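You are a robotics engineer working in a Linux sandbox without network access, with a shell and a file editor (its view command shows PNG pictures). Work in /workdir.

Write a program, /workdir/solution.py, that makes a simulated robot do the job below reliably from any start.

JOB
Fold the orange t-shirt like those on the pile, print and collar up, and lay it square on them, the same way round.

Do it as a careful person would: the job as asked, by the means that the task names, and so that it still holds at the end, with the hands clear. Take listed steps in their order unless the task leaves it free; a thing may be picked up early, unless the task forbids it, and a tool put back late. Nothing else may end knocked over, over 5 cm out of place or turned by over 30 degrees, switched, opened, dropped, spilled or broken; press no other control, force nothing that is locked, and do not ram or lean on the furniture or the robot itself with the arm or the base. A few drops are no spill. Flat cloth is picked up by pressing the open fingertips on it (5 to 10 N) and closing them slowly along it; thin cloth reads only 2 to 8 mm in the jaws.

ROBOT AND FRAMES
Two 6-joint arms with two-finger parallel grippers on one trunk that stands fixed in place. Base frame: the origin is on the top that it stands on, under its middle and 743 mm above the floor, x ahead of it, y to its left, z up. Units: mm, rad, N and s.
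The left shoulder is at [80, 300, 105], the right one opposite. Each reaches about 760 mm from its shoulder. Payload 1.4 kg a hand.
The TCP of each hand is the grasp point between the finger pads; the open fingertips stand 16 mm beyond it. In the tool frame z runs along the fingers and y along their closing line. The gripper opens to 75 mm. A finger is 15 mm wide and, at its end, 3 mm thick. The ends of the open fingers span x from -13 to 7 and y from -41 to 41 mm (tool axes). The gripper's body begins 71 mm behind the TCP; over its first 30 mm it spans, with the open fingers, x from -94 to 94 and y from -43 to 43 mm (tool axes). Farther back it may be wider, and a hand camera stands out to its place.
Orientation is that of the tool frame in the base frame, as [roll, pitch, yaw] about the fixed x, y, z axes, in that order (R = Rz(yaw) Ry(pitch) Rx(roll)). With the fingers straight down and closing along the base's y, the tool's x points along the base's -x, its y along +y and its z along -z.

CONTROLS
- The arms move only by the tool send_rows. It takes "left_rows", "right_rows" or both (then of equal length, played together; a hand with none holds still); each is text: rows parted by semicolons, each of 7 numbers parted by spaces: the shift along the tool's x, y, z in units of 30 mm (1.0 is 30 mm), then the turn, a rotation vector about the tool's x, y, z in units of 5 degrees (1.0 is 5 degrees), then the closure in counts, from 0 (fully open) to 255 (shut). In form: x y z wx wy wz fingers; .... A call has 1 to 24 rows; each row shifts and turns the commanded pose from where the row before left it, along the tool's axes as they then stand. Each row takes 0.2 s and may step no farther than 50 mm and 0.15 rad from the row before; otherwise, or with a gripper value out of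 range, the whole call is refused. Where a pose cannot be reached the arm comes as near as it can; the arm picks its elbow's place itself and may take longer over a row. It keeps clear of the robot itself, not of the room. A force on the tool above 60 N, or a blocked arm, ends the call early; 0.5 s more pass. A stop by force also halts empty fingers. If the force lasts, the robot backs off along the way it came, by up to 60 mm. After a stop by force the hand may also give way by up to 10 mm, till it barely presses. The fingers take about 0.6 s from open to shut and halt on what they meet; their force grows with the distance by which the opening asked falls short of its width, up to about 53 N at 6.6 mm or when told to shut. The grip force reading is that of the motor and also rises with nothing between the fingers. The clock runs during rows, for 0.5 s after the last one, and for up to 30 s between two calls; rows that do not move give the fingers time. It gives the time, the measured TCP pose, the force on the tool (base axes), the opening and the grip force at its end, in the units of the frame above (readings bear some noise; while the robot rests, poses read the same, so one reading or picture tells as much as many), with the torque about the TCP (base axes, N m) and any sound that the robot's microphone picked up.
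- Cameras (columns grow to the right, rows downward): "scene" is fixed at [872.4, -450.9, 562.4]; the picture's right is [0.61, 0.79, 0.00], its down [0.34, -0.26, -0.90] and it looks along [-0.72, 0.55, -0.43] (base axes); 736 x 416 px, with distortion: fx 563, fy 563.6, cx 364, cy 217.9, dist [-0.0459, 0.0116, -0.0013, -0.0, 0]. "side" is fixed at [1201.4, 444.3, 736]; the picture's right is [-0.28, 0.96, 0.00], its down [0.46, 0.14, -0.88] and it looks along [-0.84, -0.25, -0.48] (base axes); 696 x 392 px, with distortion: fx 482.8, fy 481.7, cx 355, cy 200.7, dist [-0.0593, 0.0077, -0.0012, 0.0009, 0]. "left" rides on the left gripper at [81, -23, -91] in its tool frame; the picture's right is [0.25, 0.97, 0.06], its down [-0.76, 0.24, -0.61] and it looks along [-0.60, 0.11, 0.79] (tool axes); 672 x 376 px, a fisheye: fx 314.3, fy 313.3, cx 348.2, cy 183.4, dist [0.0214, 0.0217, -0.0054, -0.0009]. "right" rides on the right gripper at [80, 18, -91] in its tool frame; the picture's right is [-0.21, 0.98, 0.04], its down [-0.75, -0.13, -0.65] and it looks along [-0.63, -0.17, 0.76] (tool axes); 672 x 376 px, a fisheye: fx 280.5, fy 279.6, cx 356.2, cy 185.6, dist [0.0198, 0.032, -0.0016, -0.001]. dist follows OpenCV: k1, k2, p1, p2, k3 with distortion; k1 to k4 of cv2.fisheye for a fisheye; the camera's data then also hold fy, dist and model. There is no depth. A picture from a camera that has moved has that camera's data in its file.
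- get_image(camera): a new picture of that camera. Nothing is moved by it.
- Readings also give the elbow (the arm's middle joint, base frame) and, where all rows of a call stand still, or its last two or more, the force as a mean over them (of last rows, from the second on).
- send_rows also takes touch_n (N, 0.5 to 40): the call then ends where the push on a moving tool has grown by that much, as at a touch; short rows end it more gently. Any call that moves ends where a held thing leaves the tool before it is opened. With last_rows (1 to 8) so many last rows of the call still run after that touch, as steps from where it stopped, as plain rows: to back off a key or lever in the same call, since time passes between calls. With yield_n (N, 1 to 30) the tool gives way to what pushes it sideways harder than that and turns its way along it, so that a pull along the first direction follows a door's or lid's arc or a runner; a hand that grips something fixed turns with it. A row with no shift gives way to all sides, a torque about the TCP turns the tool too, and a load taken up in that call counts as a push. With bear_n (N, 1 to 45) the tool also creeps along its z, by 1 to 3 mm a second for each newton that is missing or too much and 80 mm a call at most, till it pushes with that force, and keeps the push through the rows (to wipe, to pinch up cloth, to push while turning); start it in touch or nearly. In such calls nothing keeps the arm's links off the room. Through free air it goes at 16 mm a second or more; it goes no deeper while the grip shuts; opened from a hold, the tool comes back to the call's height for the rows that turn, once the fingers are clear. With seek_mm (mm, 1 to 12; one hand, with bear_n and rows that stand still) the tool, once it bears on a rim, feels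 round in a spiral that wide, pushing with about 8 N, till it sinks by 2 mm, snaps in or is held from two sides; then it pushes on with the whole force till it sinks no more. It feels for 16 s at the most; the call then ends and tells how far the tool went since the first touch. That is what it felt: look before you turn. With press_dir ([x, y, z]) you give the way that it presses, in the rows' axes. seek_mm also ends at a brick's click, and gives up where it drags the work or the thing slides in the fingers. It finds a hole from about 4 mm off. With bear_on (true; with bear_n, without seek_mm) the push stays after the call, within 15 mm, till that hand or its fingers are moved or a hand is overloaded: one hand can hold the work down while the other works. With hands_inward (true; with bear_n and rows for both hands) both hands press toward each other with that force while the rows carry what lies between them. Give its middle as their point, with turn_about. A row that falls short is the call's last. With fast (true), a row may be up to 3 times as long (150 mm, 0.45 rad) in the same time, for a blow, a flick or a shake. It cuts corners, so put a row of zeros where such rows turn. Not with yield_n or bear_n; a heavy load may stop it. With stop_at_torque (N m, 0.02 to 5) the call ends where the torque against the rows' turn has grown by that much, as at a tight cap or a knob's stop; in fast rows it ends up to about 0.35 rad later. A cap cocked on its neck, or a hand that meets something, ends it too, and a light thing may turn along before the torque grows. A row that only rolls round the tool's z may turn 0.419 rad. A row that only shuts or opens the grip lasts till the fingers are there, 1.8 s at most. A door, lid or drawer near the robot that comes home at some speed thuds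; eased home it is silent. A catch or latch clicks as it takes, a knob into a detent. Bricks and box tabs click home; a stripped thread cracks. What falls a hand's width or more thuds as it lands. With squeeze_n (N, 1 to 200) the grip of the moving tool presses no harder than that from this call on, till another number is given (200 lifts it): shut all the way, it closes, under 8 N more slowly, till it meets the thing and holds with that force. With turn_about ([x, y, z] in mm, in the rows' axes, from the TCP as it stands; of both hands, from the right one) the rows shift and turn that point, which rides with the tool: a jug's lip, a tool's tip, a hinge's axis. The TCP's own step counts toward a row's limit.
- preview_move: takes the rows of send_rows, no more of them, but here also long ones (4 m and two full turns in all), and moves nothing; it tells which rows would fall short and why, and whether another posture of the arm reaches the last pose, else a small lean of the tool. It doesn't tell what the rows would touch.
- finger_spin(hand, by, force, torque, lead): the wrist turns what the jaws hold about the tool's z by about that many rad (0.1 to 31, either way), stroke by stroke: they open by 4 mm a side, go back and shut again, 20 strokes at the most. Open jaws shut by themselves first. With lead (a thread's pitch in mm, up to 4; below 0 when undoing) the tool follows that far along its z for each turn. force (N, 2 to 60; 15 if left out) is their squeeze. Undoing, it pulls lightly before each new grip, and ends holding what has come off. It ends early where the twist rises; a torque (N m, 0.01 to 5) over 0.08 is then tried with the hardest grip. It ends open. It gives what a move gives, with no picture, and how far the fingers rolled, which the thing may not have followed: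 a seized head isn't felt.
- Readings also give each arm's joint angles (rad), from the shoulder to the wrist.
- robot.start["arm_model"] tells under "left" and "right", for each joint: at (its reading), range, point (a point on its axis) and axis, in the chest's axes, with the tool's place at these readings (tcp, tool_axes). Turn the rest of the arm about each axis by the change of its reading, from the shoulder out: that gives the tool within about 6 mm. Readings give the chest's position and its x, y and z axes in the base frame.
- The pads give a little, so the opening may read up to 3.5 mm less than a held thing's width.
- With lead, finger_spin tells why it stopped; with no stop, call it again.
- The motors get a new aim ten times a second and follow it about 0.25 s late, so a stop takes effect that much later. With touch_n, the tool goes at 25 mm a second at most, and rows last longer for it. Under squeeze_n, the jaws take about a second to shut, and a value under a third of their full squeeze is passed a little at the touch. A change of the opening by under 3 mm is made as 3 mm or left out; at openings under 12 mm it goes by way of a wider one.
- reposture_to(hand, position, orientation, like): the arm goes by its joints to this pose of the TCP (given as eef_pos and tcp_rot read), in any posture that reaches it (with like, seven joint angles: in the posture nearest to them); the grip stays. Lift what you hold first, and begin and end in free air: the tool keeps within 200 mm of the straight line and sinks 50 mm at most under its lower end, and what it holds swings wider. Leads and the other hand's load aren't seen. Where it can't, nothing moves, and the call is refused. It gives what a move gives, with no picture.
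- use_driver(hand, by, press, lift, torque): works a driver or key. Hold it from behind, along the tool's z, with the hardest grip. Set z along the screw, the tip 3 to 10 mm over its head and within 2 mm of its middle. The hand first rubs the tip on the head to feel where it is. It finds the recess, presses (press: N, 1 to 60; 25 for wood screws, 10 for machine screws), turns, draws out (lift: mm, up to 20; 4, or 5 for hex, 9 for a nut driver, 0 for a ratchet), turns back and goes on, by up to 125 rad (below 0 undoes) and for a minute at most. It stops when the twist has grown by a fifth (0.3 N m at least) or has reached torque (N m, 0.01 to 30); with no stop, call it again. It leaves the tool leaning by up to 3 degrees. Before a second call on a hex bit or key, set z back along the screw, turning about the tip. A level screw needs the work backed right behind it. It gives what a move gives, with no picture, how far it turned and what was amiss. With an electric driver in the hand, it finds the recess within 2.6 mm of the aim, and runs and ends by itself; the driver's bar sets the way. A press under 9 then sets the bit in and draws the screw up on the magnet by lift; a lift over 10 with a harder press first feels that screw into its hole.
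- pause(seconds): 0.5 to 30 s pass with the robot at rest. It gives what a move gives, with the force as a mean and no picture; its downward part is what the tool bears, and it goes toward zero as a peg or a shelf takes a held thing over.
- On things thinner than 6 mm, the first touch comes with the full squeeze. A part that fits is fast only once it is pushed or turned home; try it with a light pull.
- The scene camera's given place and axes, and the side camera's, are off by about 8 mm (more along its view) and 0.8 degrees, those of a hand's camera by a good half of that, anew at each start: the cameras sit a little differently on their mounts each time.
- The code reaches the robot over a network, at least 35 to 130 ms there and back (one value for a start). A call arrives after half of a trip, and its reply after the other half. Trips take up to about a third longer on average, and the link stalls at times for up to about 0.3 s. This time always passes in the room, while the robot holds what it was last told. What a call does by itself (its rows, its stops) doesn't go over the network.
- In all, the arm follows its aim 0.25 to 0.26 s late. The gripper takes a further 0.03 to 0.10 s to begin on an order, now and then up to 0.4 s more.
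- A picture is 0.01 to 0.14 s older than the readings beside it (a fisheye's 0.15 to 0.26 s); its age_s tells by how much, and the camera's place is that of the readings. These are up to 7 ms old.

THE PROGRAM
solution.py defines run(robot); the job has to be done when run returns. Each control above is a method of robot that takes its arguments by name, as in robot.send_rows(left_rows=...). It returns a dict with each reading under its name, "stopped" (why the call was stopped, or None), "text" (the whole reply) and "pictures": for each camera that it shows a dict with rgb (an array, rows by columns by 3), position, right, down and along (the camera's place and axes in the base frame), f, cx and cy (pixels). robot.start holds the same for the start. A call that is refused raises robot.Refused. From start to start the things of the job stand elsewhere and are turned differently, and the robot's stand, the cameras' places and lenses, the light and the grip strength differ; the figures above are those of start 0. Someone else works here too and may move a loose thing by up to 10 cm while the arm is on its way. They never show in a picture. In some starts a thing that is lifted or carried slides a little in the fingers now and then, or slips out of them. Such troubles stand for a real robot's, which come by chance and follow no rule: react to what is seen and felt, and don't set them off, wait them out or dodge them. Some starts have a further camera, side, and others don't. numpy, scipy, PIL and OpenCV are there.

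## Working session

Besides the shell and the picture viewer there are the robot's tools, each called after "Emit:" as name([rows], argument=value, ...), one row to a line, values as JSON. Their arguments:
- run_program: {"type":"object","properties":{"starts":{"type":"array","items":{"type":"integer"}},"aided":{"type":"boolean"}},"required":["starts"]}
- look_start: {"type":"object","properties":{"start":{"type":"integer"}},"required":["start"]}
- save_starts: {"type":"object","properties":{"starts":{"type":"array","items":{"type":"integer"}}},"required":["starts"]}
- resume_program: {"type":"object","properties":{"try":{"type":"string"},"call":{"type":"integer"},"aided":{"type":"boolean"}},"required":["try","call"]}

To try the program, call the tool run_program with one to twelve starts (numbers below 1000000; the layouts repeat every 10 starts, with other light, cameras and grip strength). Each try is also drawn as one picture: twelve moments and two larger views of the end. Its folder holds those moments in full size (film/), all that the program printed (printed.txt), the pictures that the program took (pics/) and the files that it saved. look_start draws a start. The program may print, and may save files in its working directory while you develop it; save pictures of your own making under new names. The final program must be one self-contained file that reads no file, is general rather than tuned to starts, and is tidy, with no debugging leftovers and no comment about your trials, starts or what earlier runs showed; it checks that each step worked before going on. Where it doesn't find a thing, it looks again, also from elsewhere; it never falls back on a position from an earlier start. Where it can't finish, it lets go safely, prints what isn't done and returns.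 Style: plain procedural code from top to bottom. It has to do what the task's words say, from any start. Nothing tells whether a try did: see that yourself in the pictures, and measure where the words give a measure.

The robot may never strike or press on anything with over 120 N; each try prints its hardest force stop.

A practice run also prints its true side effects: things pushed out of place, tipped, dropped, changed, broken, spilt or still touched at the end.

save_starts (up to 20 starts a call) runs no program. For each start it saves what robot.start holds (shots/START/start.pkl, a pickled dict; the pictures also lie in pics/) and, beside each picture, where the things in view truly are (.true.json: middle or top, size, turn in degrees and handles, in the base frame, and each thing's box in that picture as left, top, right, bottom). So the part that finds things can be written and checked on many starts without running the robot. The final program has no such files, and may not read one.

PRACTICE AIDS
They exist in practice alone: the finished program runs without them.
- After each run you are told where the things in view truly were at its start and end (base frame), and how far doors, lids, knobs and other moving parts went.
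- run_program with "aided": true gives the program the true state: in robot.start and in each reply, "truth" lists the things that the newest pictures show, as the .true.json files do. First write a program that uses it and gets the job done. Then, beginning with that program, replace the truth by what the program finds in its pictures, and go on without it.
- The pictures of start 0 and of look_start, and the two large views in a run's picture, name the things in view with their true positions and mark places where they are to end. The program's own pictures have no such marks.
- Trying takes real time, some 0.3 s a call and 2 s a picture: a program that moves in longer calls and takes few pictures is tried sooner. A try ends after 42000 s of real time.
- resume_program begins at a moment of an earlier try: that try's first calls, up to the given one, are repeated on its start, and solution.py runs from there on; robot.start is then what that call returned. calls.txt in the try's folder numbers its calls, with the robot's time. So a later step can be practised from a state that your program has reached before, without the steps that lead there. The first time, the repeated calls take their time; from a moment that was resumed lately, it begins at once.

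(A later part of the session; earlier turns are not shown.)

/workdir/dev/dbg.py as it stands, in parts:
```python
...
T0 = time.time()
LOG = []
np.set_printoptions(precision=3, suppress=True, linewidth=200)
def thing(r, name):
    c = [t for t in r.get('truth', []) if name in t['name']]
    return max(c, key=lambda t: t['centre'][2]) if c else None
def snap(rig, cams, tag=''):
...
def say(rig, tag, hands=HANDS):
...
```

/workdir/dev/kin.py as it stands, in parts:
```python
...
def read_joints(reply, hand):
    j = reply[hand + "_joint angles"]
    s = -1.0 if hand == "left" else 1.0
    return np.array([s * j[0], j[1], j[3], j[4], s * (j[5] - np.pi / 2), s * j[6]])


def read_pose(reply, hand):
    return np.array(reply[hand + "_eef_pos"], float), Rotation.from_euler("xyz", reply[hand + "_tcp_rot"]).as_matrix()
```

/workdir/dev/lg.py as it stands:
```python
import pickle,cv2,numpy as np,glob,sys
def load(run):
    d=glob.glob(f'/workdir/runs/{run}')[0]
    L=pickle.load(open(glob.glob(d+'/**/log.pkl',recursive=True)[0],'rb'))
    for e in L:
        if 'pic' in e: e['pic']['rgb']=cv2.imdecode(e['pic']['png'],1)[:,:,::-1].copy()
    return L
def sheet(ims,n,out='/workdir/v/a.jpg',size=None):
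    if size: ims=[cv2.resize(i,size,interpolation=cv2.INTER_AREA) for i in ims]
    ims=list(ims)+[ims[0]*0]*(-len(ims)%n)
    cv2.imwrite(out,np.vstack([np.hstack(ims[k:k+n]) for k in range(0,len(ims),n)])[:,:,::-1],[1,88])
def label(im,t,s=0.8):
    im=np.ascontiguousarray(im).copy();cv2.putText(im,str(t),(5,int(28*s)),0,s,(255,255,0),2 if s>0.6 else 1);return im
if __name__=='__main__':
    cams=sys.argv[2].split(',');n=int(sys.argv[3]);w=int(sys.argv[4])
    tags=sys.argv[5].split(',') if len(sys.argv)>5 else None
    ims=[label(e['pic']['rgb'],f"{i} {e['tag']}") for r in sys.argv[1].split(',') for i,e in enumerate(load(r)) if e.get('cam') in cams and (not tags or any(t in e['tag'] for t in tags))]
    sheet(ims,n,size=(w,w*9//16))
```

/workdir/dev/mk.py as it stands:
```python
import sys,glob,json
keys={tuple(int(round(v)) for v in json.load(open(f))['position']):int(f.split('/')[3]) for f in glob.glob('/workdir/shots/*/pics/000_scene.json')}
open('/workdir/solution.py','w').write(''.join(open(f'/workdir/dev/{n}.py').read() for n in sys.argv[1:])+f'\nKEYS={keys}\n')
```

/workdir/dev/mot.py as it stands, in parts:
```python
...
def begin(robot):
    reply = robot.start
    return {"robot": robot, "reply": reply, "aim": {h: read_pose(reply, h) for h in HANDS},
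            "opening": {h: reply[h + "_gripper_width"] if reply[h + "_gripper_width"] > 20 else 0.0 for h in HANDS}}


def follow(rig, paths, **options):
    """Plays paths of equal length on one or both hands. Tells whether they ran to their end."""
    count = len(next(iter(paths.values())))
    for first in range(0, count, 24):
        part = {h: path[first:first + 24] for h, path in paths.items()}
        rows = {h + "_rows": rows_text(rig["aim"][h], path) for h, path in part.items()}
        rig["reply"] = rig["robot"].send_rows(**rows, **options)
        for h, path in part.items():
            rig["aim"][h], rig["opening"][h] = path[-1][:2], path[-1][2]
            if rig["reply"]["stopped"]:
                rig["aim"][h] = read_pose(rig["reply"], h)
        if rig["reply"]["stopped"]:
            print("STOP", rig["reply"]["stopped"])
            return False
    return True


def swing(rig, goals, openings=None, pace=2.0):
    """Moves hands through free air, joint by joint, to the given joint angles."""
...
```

Emit:
run_program(starts=[4,14,24,34,44,54,64,74], aided=true)

```text
start 4: the program ran to its end; ended at 38 s after 44 calls; force stops 0; side effects: none; picture: runs/005_start4/film.png
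truly, at the start (base frame, mm): orange club t-shirt middle [327.0, -59.0, -1.0], its own corners (two of the hem, then the upper outer ends) [[504.0, -242.0, -1.0], [205.0, -282.0, -1.0], [86.0, 11.0, 0.0], [542.0, 72.0, 0.0]], the middle of its top edge [304.0, 120.0, -1.0], 100% lying open; shirt basket middle [671.0, 164.0, 30.0], turned 9.0 degrees; folded club t-shirt middle [671.0, -139.0, 38.0]; folded club t-shirt middle [666.0, -138.0, 19.0]; shirt board middle [667.0, -137.0, 3.0], turned 31.0 degrees
truly, at the end (base frame, mm): orange club t-shirt middle [330.0, -60.0, 11.0], its own corners (two of the hem, then the upper outer ends) [[355.0, -242.0, 34.0], [326.0, -241.0, 15.0], [326.0, 43.0, 7.0], [278.0, 47.0, 34.0]], the middle of its top edge [304.0, 116.0, -1.0], 31% lying open; folded club t-shirt middle [671.0, -139.0, 38.0]; folded club t-shirt middle [666.0, -138.0, 19.0]; shirt board middle [667.0, -137.0, 3.0], turned 31.0 degrees
379.0, -53.0, 4.0] own [[495, -245, -1], [340, -240, 31], [353, 48, 22], [540, 67, 0]] neck [303.0, 120.0, -1.0] top 37.0 0.64 {}
   pinch left [520.338  47.724  -1.   ] cost 0.28627170519422834 [-0.508  1.089  0.6    1.244 -0.147 -0.606] miss [-0.102  0.06  -0.037]
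   pinch right [ 486.694 -209.003   -1.   ] cost 0.0035961054296410303 [ 0.203  0.892  0.981  1.269 -0.     0.072] miss [-0. -0. -0.]
== down clock 17.5 real 230
    left [513.5  46.9  23.3] off [12.  -6.2 37.5] [ 3.  -4.6 -0.6] F [-2.1, 0.6, 9.0] w 29.9 0.0
    right [ 485.3 -221.5   13.9] off [ 1.5  0.8 19. ] [-0.4 -1.8  0.1] F [3.0, 0.0, 9.1] w 29.8 0.0
    shirt [379.0, -53.0, 3.0] own [[495, -245, -2], [340, -240, 31], [353, 48, 22], [541, 67, 0]] neck [303.0, 120.0, -1.0] top 37.0 0.64 {}
== shut clock 19.5 real 270
    left [514.3  43.2  23.3] off [12.8 -9.9 37.5] [ 3.8 -4.4 -0.8] F [-0.5, -0.2, 8.9] w 2.5 50.9
    right [ 483.9 -216.    13.6] off [ 1.7 -5.9 18.7] [ 0.4 -1.1  0.1] F [-0.8, -1.3, 5.0] w 3.2 6.4
    shirt [386.0, -56.0, 4.0] own [[494, -227, -2], [370, -247, 41], [360, 44, 22], [537, 58, 6]] neck [310.0, 115.0, -1.0] top 44.0 0.6 {}
== mid clock 21.7 real 304
    left [382.5  29.7 108.4] off [ 0.8  0.4 -3. ] [-0.1  0.6  0.1] F [2.2, -2.5, 1.1] w 2.5 51.2
    right [ 417.2 -221.1   65.4] off [ 0.9 -2.7 -0.1] [-0.3  0.4  0.3] F [2.5, 0.6, 0.4] w 3.1 6.1
    shirt [366.0, -56.0, 17.0] own [[431, -229, 45], [368, -244, 41], [346, 44, 12], [415, 45, 95]] neck [309.0, 117.0, -1.0] top 100.0 0.39 {}
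== over clock 23.9 real 335
    left [253.1   7.4  29.6] off [ 3.  -4.3  4.2] [ 1.1 -0.2 -0.7] F [0.4, -0.4, 0.8] w 2.5 51.4
    right [ 352.2 -225.5   28.2] off [2.9 1.9 2.8] [-0.5 -0.3  0.2] F [0.5, 0.4, 2.1] w 3.0 5.6
    shirt [329.0, -59.0, 10.0] own [[368, -235, 15], [331, -242, 12], [325, 43, 6], [293, 30, 24]] neck [305.0, 117.0, -1.0] top 39.0 0.29 {}
== let clock 35.6 real 451
    left [221.9   8.9  82.1] off [-0.5  0.9 -3.3] [-0.4  0.2  0.2] F [0.1, 1.0, -1.0] w 40.5 0.1
    right [ 320.3 -230.8   83.7] off [-1.3  0.3 -1.7] [-0.4  0.1 -0.1] F [0.2, -0.5, -0.2] w 39.9 0.1
    shirt [330.0, -60.0, 11.0] own [[355, -242, 34], [326, -241, 15], [326, 43, 7], [278, 47, 34]] neck [304.0, 116.0, -1.0] top 40.0 0.31 {}
== look clock 37.4 real 454
    left [303.   12.5 280.4] off [ 0.3 -1.8 -2.4] [-0.2 -0.4  0.3] F [-0.8, 0.8, -1.4] w 0.0 34.5
    shirt [330.0, -60.0, 11.0] own [[355, -242, 34], [326, -241, 15], [326, 43, 7], [278, 47, 34]] neck [304.0, 116.0, -1.0] top 40.0 0.31 {}

start 14: the program ran to its end; ended at 43 s after 44 calls; force stops 0; side effects: none; picture: runs/005_start14/film.png
truly, at the start (base frame, mm): orange club t-shirt middle [327.0, -59.0, -1.0], its own corners (two of the hem, then the upper outer ends) [[504.0, -242.0, -1.0], [205.0, -282.0, -1.0], [86.0, 11.0, 0.0], [542.0, 72.0, 0.0]], the middle of its top edge [304.0, 120.0, -1.0], 100% lying open; shirt basket middle [671.0, 164.0, 30.0], turned 9.0 degrees; folded club t-shirt middle [671.0, -139.0, 38.0]; folded club t-shirt middle [666.0, -138.0, 19.0]; shirt board middle [667.0, -137.0, 3.0], turned 31.0 degrees
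truly, at the end (base frame, mm): orange club t-shirt middle [323.0, -60.0, 10.0], its own corners (two of the hem, then the upper outer ends) [[344.0, -240.0, 25.0], [328.0, -225.0, 10.0], [317.0, 48.0, 6.0], [264.0, 26.0, 37.0]], the middle of its top edge [295.0, 110.0, -1.0], 30% lying open; folded club t-shirt middle [671.0, -139.0, 38.0]; folded club t-shirt middle [666.0, -138.0, 19.0]; shirt board middle [667.0, -137.0, 3.0], turned 31.0 degrees
irt [374.0, -53.0, 3.0] own [[489, -246, -1], [331, -223, 10], [349, 48, 29], [532, 66, -2]] neck [295.0, 113.0, -1.0] top 34.0 0.61 {}
   pinch left [520.338  47.724  -1.   ] cost 0.28627170519422834 [-0.508  1.089  0.6    1.244 -0.147 -0.606] miss [-0.102  0.06  -0.037]
   pinch right [ 484.729 -194.133   -1.   ] cost 0.005159754028785155 [ 0.235  0.899  0.967  1.275 -0.     0.103] miss [-0. -0. -0.]
== down clock 22.3 real 343
    left [513.   46.8  23.8] off [11.5 -6.3 38. ] [ 3.1 -3.9 -0.7] F [-2.3, 1.2, 7.7] w 45.3 0.0
    right [ 483.7 -216.1   13.3] off [ 0.8 -1.2 18.4] [-0.1 -0.9  0.2] F [1.1, 0.4, 8.8] w 44.9 0.0
    shirt [374.0, -53.0, 3.0] own [[489, -246, -2], [331, -223, 10], [349, 48, 29], [532, 66, -2]] neck [295.0, 113.0, -1.0] top 34.0 0.61 {}
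== shut clock 24.9 real 385
    left [513.8  41.   23.1] off [ 12.5 -12.2  37.7] [ 4.1 -4.4 -0.8] F [-0.6, 0.3, 9.4] w 3.5 14.5
    right [ 481.3 -203.9   13.3] off [ 1.  -8.5 18.8] [ 1.  -0.8  0. ] F [0.8, -0.9, 6.7] w 3.5 12.8
    shirt [382.0, -54.0, 3.0] own [[485, -216, -2], [338, -222, 10], [358, 44, 27], [531, 57, 1]] neck [305.0, 110.0, -1.0] top 34.0 0.57 {}
== mid clock 27.0 real 408
    left [383.7  25.9 113.1] off [ 2.  -3.4  1.7] [0.2 0.4 0.2] F [1.1, -1.6, 1.0] w 3.5 13.5
    right [ 416.1 -205.3   64.1] off [ 1.8 -1.8 -1.4] [-0.3  0.4 -0.3] F [2.3, 0.5, 0.8] w 3.3 12.3
    shirt [362.0, -53.0, 18.0] own [[425, -214, 40], [342, -220, 10], [338, 51, 10], [413, 45, 95]] neck [304.0, 113.0, -1.0] top 103.0 0.35 {}
== over clock 29.0 real 430
    left [254.    6.1  29.7] off [ 3.9 -5.6  4.3] [ 1.3 -0.4 -0.8] F [0.1, 0.2, 0.9] w 3.5 13.2
    right [ 351.5 -210.5   30. ] off [4.1 2.  4.6] [-0.6 -1.  -0.1] F [0.2, -0.4, 3.2] w 3.3 12.3
    shirt [327.0, -57.0, 9.0] own [[365, -222, 13], [338, -224, 4], [319, 49, 5], [290, 32, 17]] neck [300.0, 113.0, -1.0] top 31.0 0.28 {}
== let clock 40.8 real 543
    left [222.2   7.3  80.8] off [-0.2 -0.7 -4.6] [-0.4  0.4  0.2] F [-0.5, 0.7, -0.5] w 39.6 0.0
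    right [ 317.6 -217.5   82.4] off [-2.  -1.3 -3. ] [-0.3  0.1 -0.1] F [1.8, 0.3, -0.1] w 40.3 0.0
    shirt [323.0, -60.0, 10.0] own [[344, -240, 25], [328, -225, 10], [317, 48, 6], [264, 25, 37]] neck [295.0, 110.0, -1.0] top 38.0 0.3 {}
== look clock 42.9 real 547
    left [325.6 -25.3 276.8] off [ 2.4 -2.   1. ] [0.6 0.2 0.3] F [1.8, -0.9, 1.3] w 0.0 39.2
    shirt [323.0, -60.0, 10.0] own [[344, -240, 25], [328, -225, 10], [317, 48, 6], [264, 26, 37]] neck [295.0, 110.0, -1.0] top 38.0 0.3 {}

start 24: the program ran to its end; ended at 36 s after 44 calls; force stops 0; side effects: none; picture: runs/005_start24/film.png
truly, at the start (base frame, mm): orange club t-shirt middle [327.0, -59.0, -1.0], its own corners (two of the hem, then the upper outer ends) [[504.0, -242.0, -1.0], [205.0, -282.0, -1.0], [86.0, 11.0, 0.0], [542.0, 72.0, 0.0]], the middle of its top edge [304.0, 120.0, -1.0], 100% lying open; shirt basket middle [671.0, 164.0, 30.0], turned 9.0 degrees; folded club t-shirt middle [671.0, -139.0, 38.0]; folded club t-shirt middle [666.0, -138.0, 19.0]; shirt board middle [667.0, -137.0, 3.0], turned 31.0 degrees
truly, at the end (base frame, mm): orange club t-shirt middle [328.0, -47.0, 12.0], its own corners (two of the hem, then the upper outer ends) [[482.0, -146.0, 9.0], [228.0, -219.0, 0.0], [319.0, 22.0, 27.0], [287.0, 26.0, 54.0]], the middle of its top edge [303.0, 119.0, -1.0], 43% lying open; folded club t-shirt middle [671.0, -139.0, 38.0]; folded club t-shirt middle [666.0, -138.0, 19.0]; shirt board middle [667.0, -137.0, 3.0], turned 31.0 degrees
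hirt [364.0, -51.0, 4.0] own [[497, -242, -1], [214, -204, 0], [364, 24, 43], [539, 73, 1]] neck [300.0, 119.0, -1.0] top 56.0 0.74 {}
   pinch left [520.338  47.724  -1.   ] cost 0.28627170519422834 [-0.508  1.089  0.6    1.244 -0.147 -0.606] miss [-0.102  0.06  -0.037]
   pinch right [ 488.005 -218.917   -1.   ] cost 0.002549554087376463 [ 0.182  0.888  0.987  1.266 -0.     0.051] miss [-0. -0. -0.]
== down clock 18.9 real 214
    left [510.1  39.4  23.3] off [  8.6 -13.7  37.5] [ 4.7 -3.6 -1. ] F [1.7, -1.2, 8.9] w 19.9 0.1
    right [ 484.  -227.8   14.3] off [-0.5 -0.6 19.4] [-0.2 -0.9 -0. ] F [0.0, -1.6, 5.4] w 19.7 0.6
    shirt [364.0, -51.0, 4.0] own [[497, -242, -2], [214, -204, 0], [364, 24, 43], [539, 73, 0]] neck [300.0, 119.0, -1.0] top 56.0 0.74 {}
== shut clock 20.7 real 240
    left [510.4  39.9  23.2] off [  8.9 -13.2  37.4] [ 4.8 -3.5 -1. ] F [1.0, -0.6, 8.4] w 2.4 6.3
    right [ 483.7 -223.9   14.2] off [ 0.2 -4.1 19.3] [ 0.3 -0.7  0.1] F [-0.6, -0.8, 4.0] w 0.0 0.9
    shirt [366.0, -50.0, 4.0] own [[496, -236, -2], [217, -205, 0], [366, 25, 43], [534, 66, 5]] neck [305.0, 119.0, -1.0] top 55.0 0.7 {}
== mid clock 23.1 real 271
    left [382.6  26.4 115.7] off [ 0.9 -2.9  4.3] [ 1.8  0.9 -0.5] F [2.2, -2.0, 0.5] w 2.3 5.8
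    right [ 418.8 -228.9   72.9] off [ 1.2 -0.6  7.4] [-0.3  0.6  0. ] F [2.2, 0.4, 0.0] w 0.0 0.0
    shirt [355.0, -49.0, 14.0] own [[503, -207, 9], [224, -211, 0], [362, 25, 44], [425, 42, 91]] neck [304.0, 120.0, -1.0] top 102.0 0.56 {}
== over clock 25.7 real 302
    left [251.1   3.9  36.7] off [ 1.  -7.8 11.3] [ 2.1  0.6 -1.2] F [0.0, 0.4, 0.4] w 2.3 6.0
    right [ 351.5 -238.    34.1] off [ 0.9 -0.7  8.7] [-0.2  0.1  0.1] F [2.1, -0.2, 0.1] w 0.0 0.1
    shirt [326.0, -47.0, 12.0] own [[476, -148, 17], [228, -219, 0], [313, 22, 22], [289, 35, 38]] neck [303.0, 119.0, -1.0] top 63.0 0.42 {}
== let clock 33.3 real 378
    left [221.4   6.9  89.5] off [-1.  -1.1  4.1] [ 1.2  1.3 -0.5] F [0.2, 0.8, -0.7] w 40.3 0.0
    right [ 322.7 -241.5   92.1] off [-0.2 -0.5  6.7] [-0.3  0.2  0. ] F [-1.0, 0.5, -1.5] w 40.0 0.1
    shirt [328.0, -47.0, 12.0] own [[482, -146, 9], [228, -219, 0], [319, 22, 27], [287, 26, 55]] neck [303.0, 119.0, -1.0] top 66.0 0.43 {}
== look clock 35.3 real 384
    left [312.5  12.7 285.9] off [-1.   1.9  6.9] [0.2 2.  0.2] F [1.2, -0.1, 1.2] w 0.0 36.1
    shirt [328.0, -47.0, 12.0] own [[482, -146, 9], [228, -219, 0], [319, 22, 27], [287, 26, 54]] neck [303.0, 119.0, -1.0] top 67.0 0.43 {}

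start 34: the program ran to its end; ended at 32 s after 44 calls; force stops 0; side effects: none; picture: runs/005_start34/film.png
truly, at the start (base frame, mm): orange club t-shirt middle [327.0, -59.0, -1.0], its own corners (two of the hem, then the upper outer ends) [[504.0, -242.0, -1.0], [205.0, -282.0, -1.0], [86.0, 11.0, 0.0], [542.0, 72.0, 0.0]], the middle of its top edge [304.0, 120.0, -1.0], 100% lying open; shirt basket middle [671.0, 164.0, 30.0], turned 9.0 degrees; folded club t-shirt middle [671.0, -139.0, 38.0]; folded club t-shirt middle [666.0, -138.0, 19.0]; shirt board middle [667.0, -137.0, 3.0], turned 31.0 degrees
truly, at the end (base frame, mm): orange club t-shirt middle [329.0, -62.0, 10.0], its own corners (two of the hem, then the upper outer ends) [[362.0, -237.0, 33.0], [369.0, -262.0, 13.0], [338.0, 49.0, 16.0], [295.0, 38.0, 33.0]], the middle of its top edge [308.0, 116.0, -1.0], 34% lying open; folded club t-shirt middle [671.0, -139.0, 38.0]; folded club t-shirt middle [666.0, -138.0, 19.0]; shirt board middle [667.0, -137.0, 3.0], turned 31.0 degrees
0, -55.0, 3.0] own [[497, -243, -1], [362, -261, 15], [363, 58, 13], [539, 69, 1]] neck [302.0, 119.0, -1.0] top 25.0 0.68 {}
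   pinch left [513.416  61.932  -1.   ] cost 0.2255199433637005 [-0.478  1.087  0.6    1.292 -0.111 -0.595] miss [-0.08   0.043 -0.029]
   pinch right [ 485.031 -219.315   -1.   ] cost 0.0025652071577798473 [ 0.183  0.872  1.017  1.253 -0.     0.051] miss [-0. -0.  0.]
== down clock 20.9 real 221
    left [504.   73.8  19.9] off [ 8.4 -7.4 31.4] [ 2.7 -3.1 -0.3] F [-2.4, 1.4, 7.2] w 34.8 0.0
    right [ 485.  -235.3   13.4] off [ 2.6 -0.4 18.2] [-0.2 -1.5 -0.1] F [2.7, -0.5, 7.0] w 34.8 0.0
    shirt [371.0, -55.0, 3.0] own [[497, -242, 0], [362, -262, 15], [363, 58, 13], [540, 68, 0]] neck [302.0, 119.0, -1.0] top 25.0 0.68 {}
== shut clock 23.0 real 255
    left [506.7  65.1  21.4] off [ 9.  -1.4 33.9] [ 2.2 -3.6 -0.3] F [-0.3, 1.4, 8.5] w 2.6 10.6
    right [ 483.  -222.8   13.5] off [ 2.5 -2.5 18.7] [-0.3 -1.3 -0.1] F [0.8, -0.2, 5.9] w 2.6 18.7
    shirt [377.0, -55.0, 3.0] own [[491, -225, 5], [370, -261, 15], [369, 57, 13], [536, 78, 1]] neck [308.0, 117.0, -1.0] top 26.0 0.66 {}
== mid clock 25.2 real 283
    left [379.4  44.4 107.7] off [-0.8  0.3 -0.4] [-0.3  0.5  0. ] F [2.4, -2.4, 0.0] w 2.6 9.6
    right [ 418.5 -227.4   62.8] off [ 0.9  0.9 -0.6] [ 0.1  0.4 -0.2] F [2.2, -0.2, -0.1] w 2.6 17.8
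    shirt [360.0, -57.0, 15.0] own [[428, -228, 54], [370, -261, 15], [359, 54, 12], [421, 61, 85]] neck [308.0, 117.0, -1.0] top 93.0 0.45 {}
== over clock 27.4 real 310
    left [255.   23.3  29.6] off [ 1.9 -3.9  4.2] [ 0.9 -0.3 -0.5] F [0.5, -0.2, 0.0] w 2.6 10.6
    right [ 357.4 -234.8   28.9] off [3.8 2.1 3.5] [-0.1 -0.7  0.1] F [0.7, -0.8, 1.6] w 2.6 18.0
    shirt [329.0, -61.0, 9.0] own [[369, -236, 21], [367, -260, 13], [337, 50, 16], [297, 54, 21]] neck [308.0, 117.0, -1.0] top 43.0 0.33 {}
== let clock 29.7 real 340
    left [224.1  24.8  81.4] off [-1.3  1.4 -4. ] [-0.1  0.2  0.2] F [-0.2, 0.7, -1.8] w 39.6 0.0
    right [ 325.1 -240.8   82.5] off [-0.8 -0.2 -2.9] [-0.1  0.1  0.2] F [-0.6, 0.4, -0.6] w 39.6 0.0
    shirt [329.0, -62.0, 10.0] own [[362, -237, 33], [369, -262, 13], [338, 49, 16], [295, 38, 33]] neck [308.0, 116.0, -1.0] top 48.0 0.34 {}
== look clock 31.6 real 342
    left [314.9 -20.4 278.2] off [-0.7  0.1 -0.7] [ 0.5 -0.2  0.5] F [-2.5, 0.6, -2.4] w 0.0 39.4
    shirt [329.0, -62.0, 10.0] own [[362, -237, 33], [369, -262, 13], [338, 49, 16], [295, 38, 33]] neck [308.0, 116.0, -1.0] top 48.0 0.34 {}

start 44: the program ran to its end; ended at 34 s after 36 calls; force stops 0; side effects: none; picture: runs/005_start44/film.png
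truly, at the start (base frame, mm): orange club t-shirt middle [327.0, -59.0, -1.0], its own corners (two of the hem, then the upper outer ends) [[504.0, -242.0, -1.0], [205.0, -282.0, -1.0], [86.0, 11.0, 0.0], [542.0, 72.0, 0.0]], the middle of its top edge [304.0, 120.0, -1.0], 100% lying open; shirt basket middle [671.0, 164.0, 30.0], turned 9.0 degrees; folded club t-shirt middle [671.0, -139.0, 38.0]; folded club t-shirt middle [666.0, -138.0, 19.0]; shirt board middle [667.0, -137.0, 3.0], turned 31.0 degrees
truly, at the end (base frame, mm): orange club t-shirt middle [326.0, -73.0, 6.0], its own corners (two of the hem, then the upper outer ends) [[462.0, -181.0, -1.0], [226.0, -240.0, 2.0], [177.0, -63.0, -1.0], [472.0, -35.0, -1.0]], the middle of its top edge [308.0, 109.0, -1.0], 63% lying open; shirt basket middle [671.0, 164.0, 30.0], turned 9.0 degrees; folded club t-shirt middle [671.0, -139.0, 38.0]; folded club t-shirt middle [666.0, -138.0, 19.0]; shirt board middle [667.0, -137.0, 3.0], turned 31.0 degrees
 real 199
    left [319.2 -95.   30.8] off [ 4.9 -5.8  4.1] [-1.1 -1.8  0.9] F [1.5, -1.3, 0.6] w 4.2 12.5
    shirt [345.0, -64.0, 3.0] own [[496, -246, 0], [225, -231, 4], [180, -61, 0], [535, 69, 1]] neck [296.0, 112.0, -1.0] top 28.0 0.82 {}
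== let clock 16.2 real 224
    left [344.1 -88.   82.9] off [ 3.8 -4.3 -3.2] [-0.5 -0.6  0.3] F [2.0, -2.5, 0.6] w 39.5 0.1
    shirt [347.0, -65.0, 3.0] own [[500, -246, -1], [223, -230, 3], [182, -66, 0], [536, 69, 1]] neck [297.0, 111.0, -1.0] top 28.0 0.83 {}
== look clock 18.6 real 226
    left [254.6 -43.9 282. ] off [ 2.8  0.6 -0.8] [ 0.3 -0.4 -0.4] F [0.3, -0.8, -0.8] w 0.0 39.4
    shirt [347.0, -65.0, 3.0] own [[500, -246, -1], [223, -230, 3], [182, -66, 0], [536, 69, 1]] neck [297.0, 111.0, -1.0] top 28.0 0.83 {}
   pinch right [469.001 -75.168  -1.   ] cost 0.017277578147974097 [0.473 1.095 0.6   1.447 0.    0.342] miss [-0. -0. -0.]
== down clock 21.7 real 242
    right [462.8 -76.7  14.2] off [-2.6  1.  21.7] [-0.8 -1.3 -0.1] F [-2.8, -1.3, 6.0] w 29.6 0.0
    shirt [347.0, -65.0, 3.0] own [[500, -246, -1], [223, -230, 3], [182, -66, 0], [536, 69, 1]] neck [297.0, 111.0, -1.0] top 28.0 0.83 {}
== shut clock 24.5 real 288
    right [463.5 -76.8  14.7] off [-1.9  0.9 22.2] [-0.8 -0.7 -0.2] F [1.7, 0.2, 7.6] w 2.8 51.4
    shirt [349.0, -65.0, 3.0] own [[509, -228, -1], [224, -234, 4], [181, -66, -1], [543, 57, 1]] neck [306.0, 110.0, -1.0] top 28.0 0.82 {}
== mid clock 26.5 real 311
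    right [398.9 -85.3  62.7] off [ 0.3 -0.7 -2.8] [-0.1  0.3 -0.5] F [1.4, 0.9, 0.9] w 2.8 50.7
    shirt [340.0, -69.0, 7.0] own [[500, -197, -1], [227, -237, 4], [180, -65, -1], [518, 4, 0]] neck [308.0, 110.0, -1.0] top 55.0 0.73 {}
== over clock 28.5 real 333
    right [334.  -92.6  26.3] off [2.4 0.9 0.9] [-0.4 -0.1  0.1] F [0.5, -0.2, 1.4] w 2.8 50.5
    shirt [326.0, -72.0, 6.0] own [[463, -180, -1], [227, -238, 4], [177, -64, -1], [478, -29, 0]] neck [308.0, 109.0, -1.0] top 28.0 0.63 {}
== let clock 30.8 real 357
    right [303.1 -96.7  82. ] off [-0.8  0.6 -3.4] [-0.   0.1 -0.1] F [1.7, 0.0, 0.6] w 39.8 0.1
    shirt [326.0, -73.0, 6.0] own [[462, -181, -1], [226, -239, 2], [177, -63, -1], [472, -35, -1]] neck [308.0, 109.0, -1.0] top 29.0 0.63 {}
== look clock 33.6 real 361
    right [325.9 -99.8 275.1] off [-0.9 -1.   0.1] [-0.2 -0.2 -0.4] F [-2.5, -0.2, -0.7] w 0.0 39.3
    shirt [326.0, -73.0, 6.0] own [[462, -181, -1], [226, -240, 2], [177, -63, -1], [472, -35, -1]] neck [308.0, 109.0, -1.0] top 29.0 0.63 {}

start 54: the program crashed; ended at 30 s after 33 calls; force stops 0; side effects: none; picture: runs/005_start54/film.png
truly, at the start (base frame, mm): orange club t-shirt middle [327.0, -59.0, -1.0], its own corners (two of the hem, then the upper outer ends) [[504.0, -242.0, -1.0], [205.0, -282.0, -1.0], [86.0, 11.0, 0.0], [542.0, 72.0, 0.0]], the middle of its top edge [304.0, 120.0, -1.0], 100% lying open; shirt basket middle [671.0, 164.0, 30.0], turned 9.0 degrees; folded club t-shirt middle [671.0, -139.0, 38.0]; folded club t-shirt middle [666.0, -138.0, 19.0]; shirt board middle [667.0, -137.0, 3.0], turned 31.0 degrees
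truly, at the end (base frame, mm): orange club t-shirt middle [362.0, -51.0, 5.0], its own corners (two of the hem, then the upper outer ends) [[506.0, -231.0, -1.0], [229.0, -203.0, -1.0], [293.0, 6.0, 10.0], [515.0, 15.0, -2.0]], the middle of its top edge [310.0, 122.0, -1.0], 68% lying open; folded club t-shirt middle [666.0, -138.0, 19.0]; folded club t-shirt middle [671.0, -139.0, 38.0]; shirt board middle [667.0, -137.0, 3.0], turned 31.0 degrees; shirt basket middle [671.0, 164.0, 30.0], turned 9.0 degrees
0], [541, 71, 0]] neck [303.0, 121.0, -1.0] top 29.0 0.75 {}
== shut clock 24.6 real 307
    right [484.8   4.1  16.6] off [ 9.8  4.7 32.6] [-2.5 -3.7  0.4] F [-0.8, -1.7, 8.7] w 2.6 8.4
    shirt [364.0, -50.0, 3.0] own [[499, -239, -1], [226, -204, -1], [291, 5, 10], [544, 60, 0]] neck [309.0, 122.0, -1.0] top 29.0 0.72 {}
== mid clock 26.3 real 325
    right [438.4  -0.1  73.7] off [ 52.3   5.6 -16.5] [ 0.2  3.4 -0.3] F [1.6, 1.5, 0.9] w 2.6 7.8
    shirt [360.0, -51.0, 7.0] own [[505, -229, 4], [229, -203, -1], [293, 6, 10], [506, 7, 1]] neck [310.0, 122.0, -1.0] top 66.0 0.65 {}
== over clock 27.4 real 335
    right [438.   -0.8  73.7] off [153.5  18.5  48.3] [-0.  10.  -0.3] F [1.7, 1.3, 0.0] w 2.6 8.5
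    shirt [360.0, -51.0, 7.0] own [[505, -229, 5], [229, -203, -1], [293, 6, 10], [506, 6, 1]] neck [310.0, 122.0, -1.0] top 67.0 0.65 {}
== let clock 29.2 real 349
    right [437.8  -0.7  73.6] off [181.1  22.3 -11.8] [ 0.1  9.9 -0.4] F [-0.7, -0.6, 0.0] w 39.7 0.1
    shirt [362.0, -51.0, 5.0] own [[506, -231, -1], [229, -203, -1], [293, 6, 10], [515, 15, -2]] neck [310.0, 122.0, -1.0] top 37.0 0.68 {}
Traceback (most recent call last):
  File "solution.py", line 281, in run
    F({'right': (175, 250, 0, -1, 35, 1)}, -1)
    ~^^^^^^^^^^^^^^^^^^^^^^^^^^^^^^^^^^^^^^^^^
  File "solution.py", line 268, in F
    look(rig, list(spec)[0], mid, 'look')
    ~~~~^^^^^^^^^^^^^^^^^^^^^^^^^^^^^^^^^
  File "solution.py", line 256, in look
    swing(rig, {h: view_joints(rig, h, np.array(tgt, float), H), o: np.array([0, .45, 1.33, 1.37, 0, read_joints(rig['reply'], o)[5] / 2])}, {h: 0})
    ~~~~~^^^^^^^^^^^^^^^^^^^^^^^^^^^^^^^^^^^^^^^^^^^^^^^^^^^^^^^^^^^^^^^^^^^^^^^^^^^^^^^^^^^^^^^^^^^^^^^^^^^^^^^^^^^^^^^^^^^^^^^^^^^^^^^^^^^^^^^^^^^
  File "solution.py", line 121, in swing
    return follow(rig, paths, **({"fast": True} if pace > 0.99 else {}))
  File "solution.py", line 102, in follow
    rig["reply"] = rig["robot"].send_rows(**rows, **options)
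                   ~~~~~~~~~~~~~~~~~~~~~~^^^^^^^^^^^^^^^^^^^
Refused: row 1 steps farther than a row can; nothing moved

start 64: the program ran to its end; ended at 27 s after 36 calls; force stops 0; side effects: none; picture: runs/005_start64/film.png
truly, at the start (base frame, mm): orange club t-shirt middle [327.0, -59.0, -1.0], its own corners (two of the hem, then the upper outer ends) [[504.0, -242.0, -1.0], [205.0, -282.0, -1.0], [86.0, 11.0, 0.0], [542.0, 72.0, 0.0]], the middle of its top edge [304.0, 120.0, -1.0], 100% lying open; shirt basket middle [671.0, 164.0, 30.0], turned 9.0 degrees; folded club t-shirt middle [671.0, -139.0, 38.0]; folded club t-shirt middle [666.0, -138.0, 19.0]; shirt board middle [667.0, -137.0, 3.0], turned 31.0 degrees
truly, at the end (base frame, mm): orange club t-shirt middle [364.0, -52.0, 3.0], its own corners (two of the hem, then the upper outer ends) [[500.0, -243.0, -1.0], [228.0, -217.0, -1.0], [344.0, 30.0, 37.0], [541.0, 72.0, 0.0]], the middle of its top edge [303.0, 119.0, -1.0], 75% lying open; folded club t-shirt middle [671.0, -139.0, 38.0]; folded club t-shirt middle [666.0, -138.0, 19.0]; shirt board middle [667.0, -137.0, 3.0], turned 31.0 degrees; shirt basket middle [671.0, 164.0, 30.0], turned 9.0 degrees
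ff [ 5.  -4.   0.6] [-1.2 -2.   0.8] F [-3.8, 2.5, -0.5] w 1.9 51.6
    shirt [364.0, -52.0, 3.0] own [[500, -243, -1], [228, -216, -1], [351, 40, 28], [541, 72, 0]] neck [303.0, 119.0, -1.0] top 28.0 0.75 {}
== let clock 11.4 real 162
    left [405.1  20.8  83.7] off [11.4 -6.9 -3.8] [-0.8 -2.5  1.2] F [2.4, -1.3, 0.5] w 39.7 0.0
    shirt [364.0, -52.0, 3.0] own [[500, -243, -1], [228, -217, -1], [344, 30, 37], [541, 72, 0]] neck [303.0, 119.0, -1.0] top 37.0 0.75 {}
== look clock 14.2 real 164
    left [270.6 -47.9 281. ] off [ 0.1  0.3 -2.7] [ 0.1 -0.1 -0.1] F [0.4, -1.4, 1.4] w 0.0 39.1
    shirt [364.0, -52.0, 3.0] own [[500, -243, -1], [228, -217, -1], [344, 30, 37], [541, 72, 0]] neck [303.0, 119.0, -1.0] top 37.0 0.75 {}
   pinch right [ 226.672 -248.834   -1.   ] cost 0.059309230504838724 [ 0.518 -0.242  2.487  0.897 -0.    -1.186] miss [ 0. -0. -0.]
== down clock 17.8 real 169
    right [ 210.5 -253.4   14.7] off [ 4.7 -0.8  6.4] [ 1.   0.5 -0. ] F [-0.8, -0.5, 5.3] w 34.9 0.0
    shirt [364.0, -52.0, 3.0] own [[500, -243, -1], [228, -217, -1], [344, 30, 37], [541, 72, 0]] neck [303.0, 119.0, -1.0] top 37.0 0.75 {}
== shut clock 19.8 real 171
    right [ 225.2 -251.2   14.1] off [ 4.9 -0.7  6.2] [1.4 1.  0.1] F [-0.4, -0.1, 6.2] w 0.0 39.4
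    shirt [364.0, -52.0, 3.0] own [[500, -243, -1], [228, -217, -1], [344, 30, 37], [541, 72, 0]] neck [303.0, 119.0, -1.0] top 37.0 0.75 {}
== mid clock 21.8 real 174
    right [ 281.5 -245.7   57. ] off [-0.2 -1.2 -0.2] [ 0.5  0.2 -0.2] F [-1.8, 0.3, -1.3] w 0.0 38.9
    shirt [364.0, -52.0, 3.0] own [[500, -243, -1], [228, -217, -1], [344, 30, 37], [541, 72, 0]] neck [303.0, 119.0, -1.0] top 37.0 0.75 {}
== over clock 23.9 real 177
    right [ 336.7 -237.6   27.1] off [ 0.6 -0.4  0.2] [ 0.3  0.4 -0.1] F [-2.4, -0.5, 0.1] w 0.0 39.8
    shirt [364.0, -52.0, 3.0] own [[500, -243, -1], [228, -217, -1], [344, 30, 37], [541, 72, 0]] neck [303.0, 119.0, -1.0] top 37.0 0.75 {}
== let clock 25.9 real 185
    right [ 360.  -233.4   86.9] off [-0.3  0.8 -1.4] [-0.3 -0.3  0.1] F [0.3, 0.5, 0.1] w 39.9 0.2
    shirt [364.0, -52.0, 3.0] own [[500, -243, -1], [228, -217, -1], [344, 30, 37], [541, 72, 0]] neck [303.0, 119.0, -1.0] top 37.0 0.75 {}
== look clock 27.3 real 186
    right [ 358.9 -176.5  134.8] off [  72.3 -122.4 -144. ] [-26.9 -25.1  47.6] F [1.4, 1.0, -0.5] w 0.0 39.1
    shirt [364.0, -52.0, 3.0] own [[500, -243, -1], [228, -217, -1], [344, 30, 37], [541, 72, 0]] neck [303.0, 119.0, -1.0] top 37.0 0.75 {}

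start 74: the program ran to its end; ended at 32 s after 36 calls; force stops 0; side effects: none; picture: runs/005_start74/film.png
truly, at the start (base frame, mm): orange club t-shirt middle [327.0, -59.0, -1.0], its own corners (two of the hem, then the upper outer ends) [[504.0, -242.0, -1.0], [205.0, -282.0, -1.0], [86.0, 11.0, 0.0], [542.0, 72.0, 0.0]], the middle of its top edge [304.0, 120.0, -1.0], 100% lying open; shirt basket middle [671.0, 164.0, 30.0], turned 9.0 degrees; folded club t-shirt middle [671.0, -139.0, 38.0]; folded club t-shirt middle [666.0, -138.0, 19.0]; shirt board middle [667.0, -137.0, 3.0], turned 31.0 degrees
truly, at the end (base frame, mm): orange club t-shirt middle [325.0, -81.0, 4.0], its own corners (two of the hem, then the upper outer ends) [[387.0, -254.0, 15.0], [338.0, -262.0, 24.0], [133.0, -40.0, -1.0], [510.0, -30.0, 0.0]], the middle of its top edge [318.0, 104.0, -1.0], 65% lying open; shirt basket middle [671.0, 164.0, 30.0], turned 9.0 degrees; folded club t-shirt middle [671.0, -139.0, 38.0]; folded club t-shirt middle [666.0, -138.0, 19.0]; shirt board middle [667.0, -137.0, 3.0], turned 31.0 degrees
 off [2.  0.9 0.7] [ 1.   0.2 -0.2] F [0.7, -0.2, 0.7] w 3.0 51.3
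    shirt [340.0, -64.0, 2.0] own [[498, -246, -1], [306, -253, 18], [131, -43, -1], [540, 68, 0]] neck [301.0, 116.0, -1.0] top 27.0 0.87 {}
== let clock 13.0 real 182
    right [ 353.2 -193.5   86.5] off [-1.8  1.5 -1.7] [-0.  -0.3 -0.2] F [-0.5, -0.2, -0.6] w 40.0 0.1
    shirt [340.0, -64.0, 1.0] own [[498, -246, -1], [336, -260, 23], [131, -43, -1], [540, 68, 0]] neck [301.0, 116.0, -1.0] top 25.0 0.87 {}
== look clock 15.0 real 184
    right [276.5 -46.3 275.3] off [-2.3  0.8 -1. ] [-0.4 -0.3  0.2] F [-0.4, -0.4, -0.2] w 0.0 39.0
    shirt [340.0, -64.0, 1.0] own [[498, -246, -1], [336, -260, 23], [131, -43, -1], [540, 68, 0]] neck [301.0, 116.0, -1.0] top 25.0 0.87 {}
   pinch right [ 482.107 -174.305   -1.   ] cost 0.007228470165129689 [ 0.276  0.913  0.941  1.287 -0.     0.145] miss [-0. -0.  0.]
== down clock 20.3 real 203
    right [ 477.2 -175.6   13.9] off [-0.5  0.2 19.4] [-0.2 -1.1 -0.2] F [1.8, 0.9, 8.1] w 30.0 0.1
    shirt [340.0, -64.0, 1.0] own [[498, -246, -1], [337, -260, 23], [131, -43, -1], [540, 68, 0]] neck [301.0, 116.0, -1.0] top 25.0 0.87 {}
== shut clock 22.7 real 250
    right [ 476.6 -174.9   13.9] off [-1.1  0.9 19.4] [-0.4 -1.   0.1] F [0.6, 0.1, 6.5] w 2.0 51.0
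    shirt [345.0, -71.0, 1.0] own [[504, -233, -1], [347, -261, 23], [132, -41, -1], [550, 48, -1]] neck [314.0, 107.0, -1.0] top 24.0 0.85 {}
== mid clock 24.9 real 277
    right [ 416.5 -184.6   63.9] off [ 0.8 -1.4 -2.9] [0.1 0.5 0.1] F [3.7, 1.2, 0.8] w 1.8 51.8
    shirt [338.0, -77.0, 5.0] own [[453, -217, 4], [347, -261, 23], [133, -40, -1], [538, 7, 0]] neck [318.0, 104.0, -1.0] top 58.0 0.75 {}
== over clock 27.1 real 300
    right [ 353.  -192.9   28.8] off [ 0.7 -1.2 -0.2] [0.  0.3 0.1] F [0.9, 0.0, 0.9] w 1.8 50.6
    shirt [326.0, -81.0, 4.0] own [[405, -224, 19], [346, -260, 25], [133, -40, -1], [511, -28, 0]] neck [318.0, 104.0, -1.0] top 25.0 0.65 {}
== let clock 29.7 real 329
    right [ 323.7 -194.9   84.8] off [-0.8  0.5 -4.2] [0.1 0.4 0.1] F [-0.9, -0.1, -1.2] w 39.8 0.1
    shirt [325.0, -81.0, 4.0] own [[387, -254, 15], [338, -262, 23], [133, -40, -1], [510, -30, 0]] neck [318.0, 104.0, -1.0] top 24.0 0.65 {}
== look clock 32.0 real 331
    right [ 336.3 -109.2  273.5] off [-0.1  0.7 -3.9] [ 0.1 -0.3 -0.2] F [-0.1, -0.3, -1.2] w 0.0 39.7
    shirt [325.0, -81.0, 4.0] own [[387, -254, 15], [338, -262, 24], [133, -40, -1], [510, -30, 0]] neck [318.0, 104.0, -1.0] top 24.0 0.65 {}
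```

```bash
cd /workdir/dev; python3 lg.py 005_start4,005_start14,005_start24,005_start34,005_start44,005_start64,005_start74,005_start54 left,right 4 500 look
```

```text
(no output)
```

View /workdir/v/a.jpg

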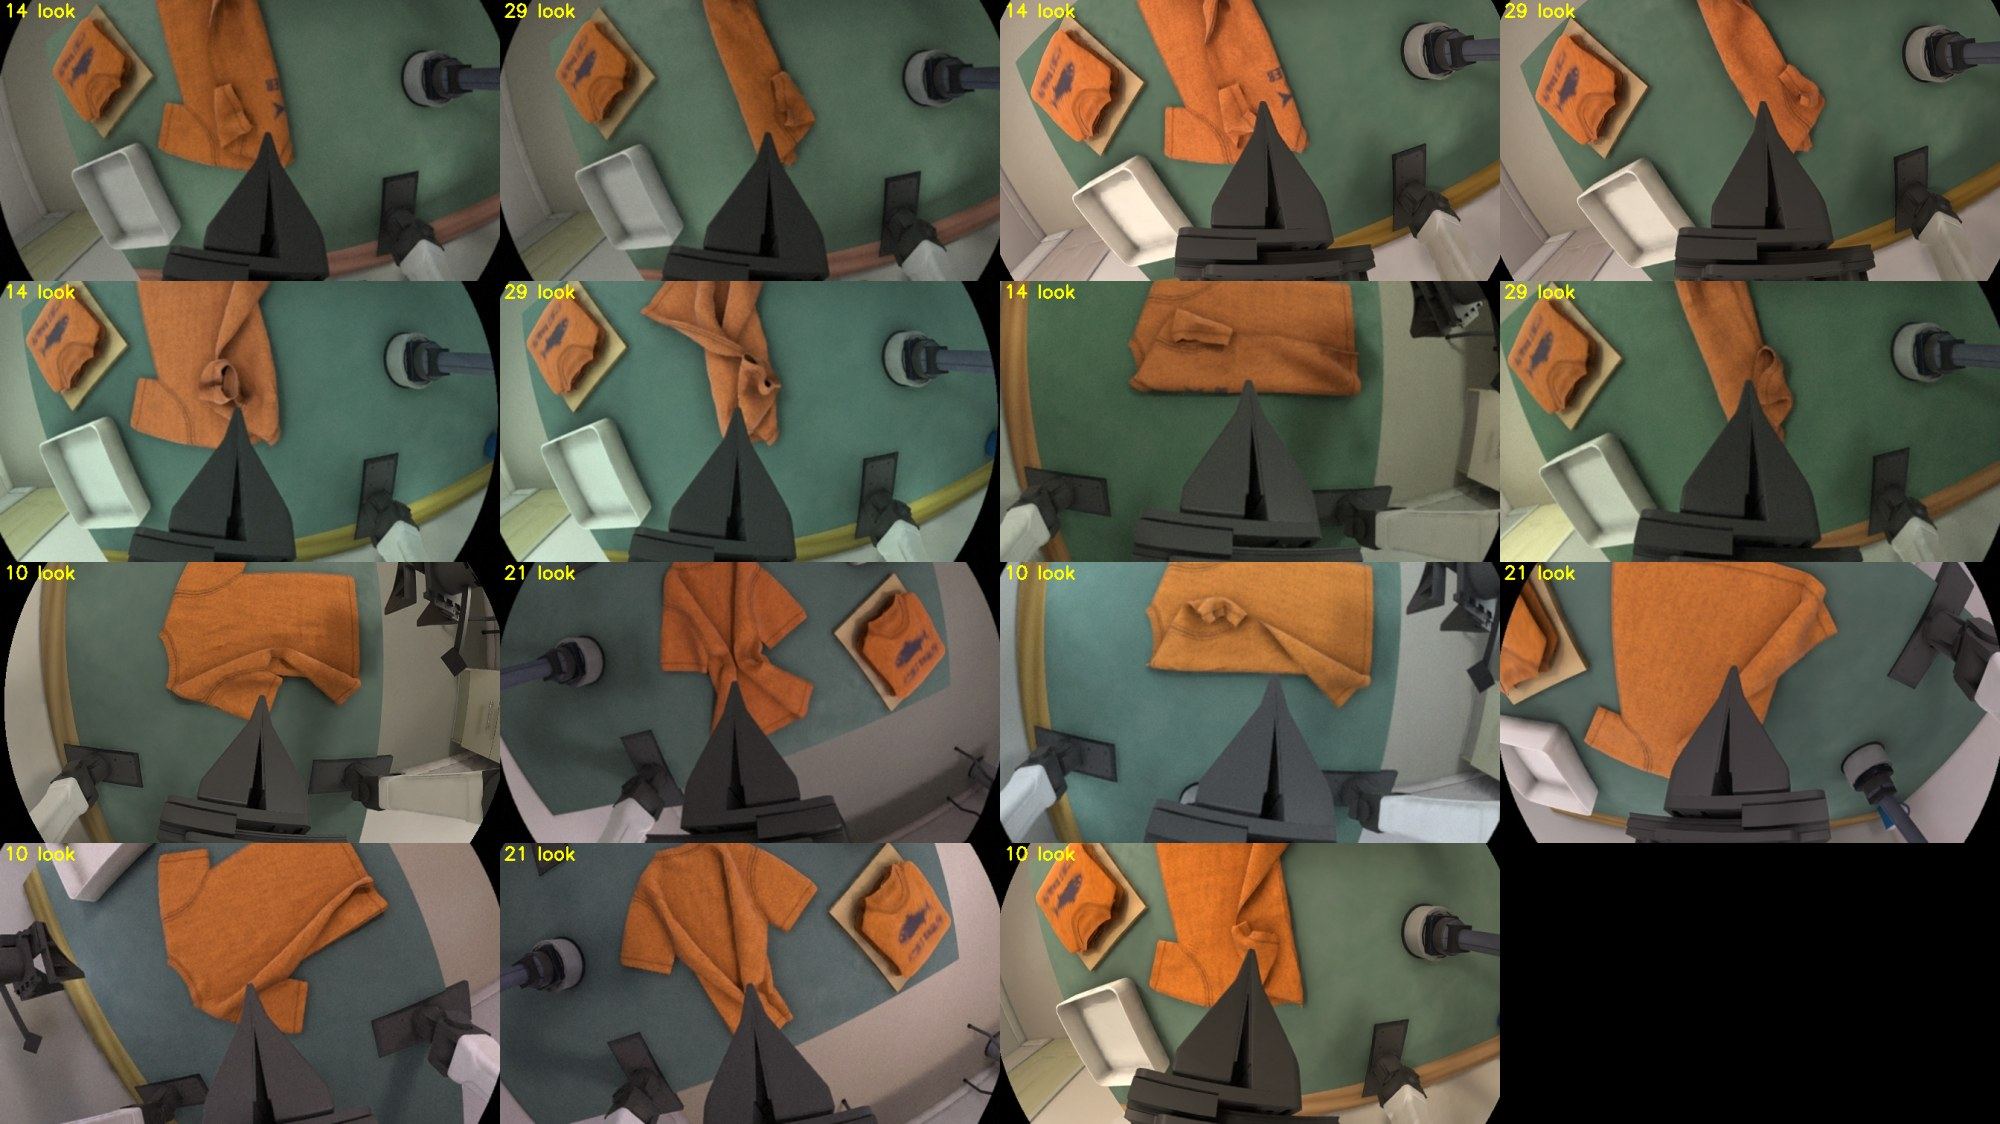

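```bash
cd /workdir/dev; python3 - <<'E'
from lg import *
ims=[]
for r in ['005_start34']:
    for e in load(r):
        if e['cam'] in('left','right') and e['tag']!='look':
            ims.append(label(cv2.resize(e['pic']['rgb'][0:240,190:510],(400,300)),e['cam']+' '+e['tag']))
sheet(ims,4)
E
python3 - <<'E'
import re
s=open('dbg.py').read()
s=s.replace("LOG = []\n","LOG = []\nimport builtins\ndef print(*a):\n    with open('dbg.txt', 'a') as f: builtins.print(*a, file=f)\n")
open('dbg.py','w').write(s)
s=open('mot.py').read()
s=s.replace("""        for h, path in part.items():
            rig["aim"]""","""        notes = [l for l in rig["reply"]["text"].split("\\n") if not l.startswith(("left_", "right_", "chest", "clock")) and "allow a turn" not in l]
        if notes: print("NOTE", notes)
        for h, path in part.items():
            rig["aim"]""")
open('mot.py','w').write(s)
E
cat > e_short.py <<'E'

def run(robot):
    rig = begin(robot); h='right'
    def go(q, **k):
        swing(rig, {h: np.array(q)}, **k); say(rig, str(q), [h]); print(read_joints(rig['reply'], h))
        rig['aim'][h] = read_pose(rig['reply'], h)
    for q in ([0.3,0.9,0.75,1.2,0,0],[0.3,0.95,0.6,1.2,0,0],[0.3,1.0,0.5,1.2,0,0],[0.3,1.05,0.4,1.1,0,0],[0.3,1.1,0.3,1.1,0,0],[0.3,0.9,0.75,1.2,0,0],[0.3,0.9,0.75,1.45,0,0],[0.3,0.9,0.75,1.5,0,0],[0.3,0.9,0.75,1.53,0,0],[0.3,0.9,0.75,1.3,0,2.05],[0.65,1.0,0.6,1.4,.13,0.46],[0.75,1.0,0.6,1.5,.13,0.46],[0.85,0.95,0.7,1.5,.13,0.5],
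       [1.433,0.62,0.68,1.5,0.67,-1.906],[1.319,1.058,0.463,1.5,0.68,-1.504],[0.5,0,2.0,1.2,0,0],[0.5,-0.5,2.4,1.2,0,0],[0.5,-0.8,2.5,1.4,0,0],[0.5,-0.8,2.5,1.4,0,1.5],[0.5,-0.9,2.7,1.3,0,1.5]):
        go(q, pace=0.95)
E
python3 mk.py kin mot dbg prim e_short
```

```text
(no output)
```

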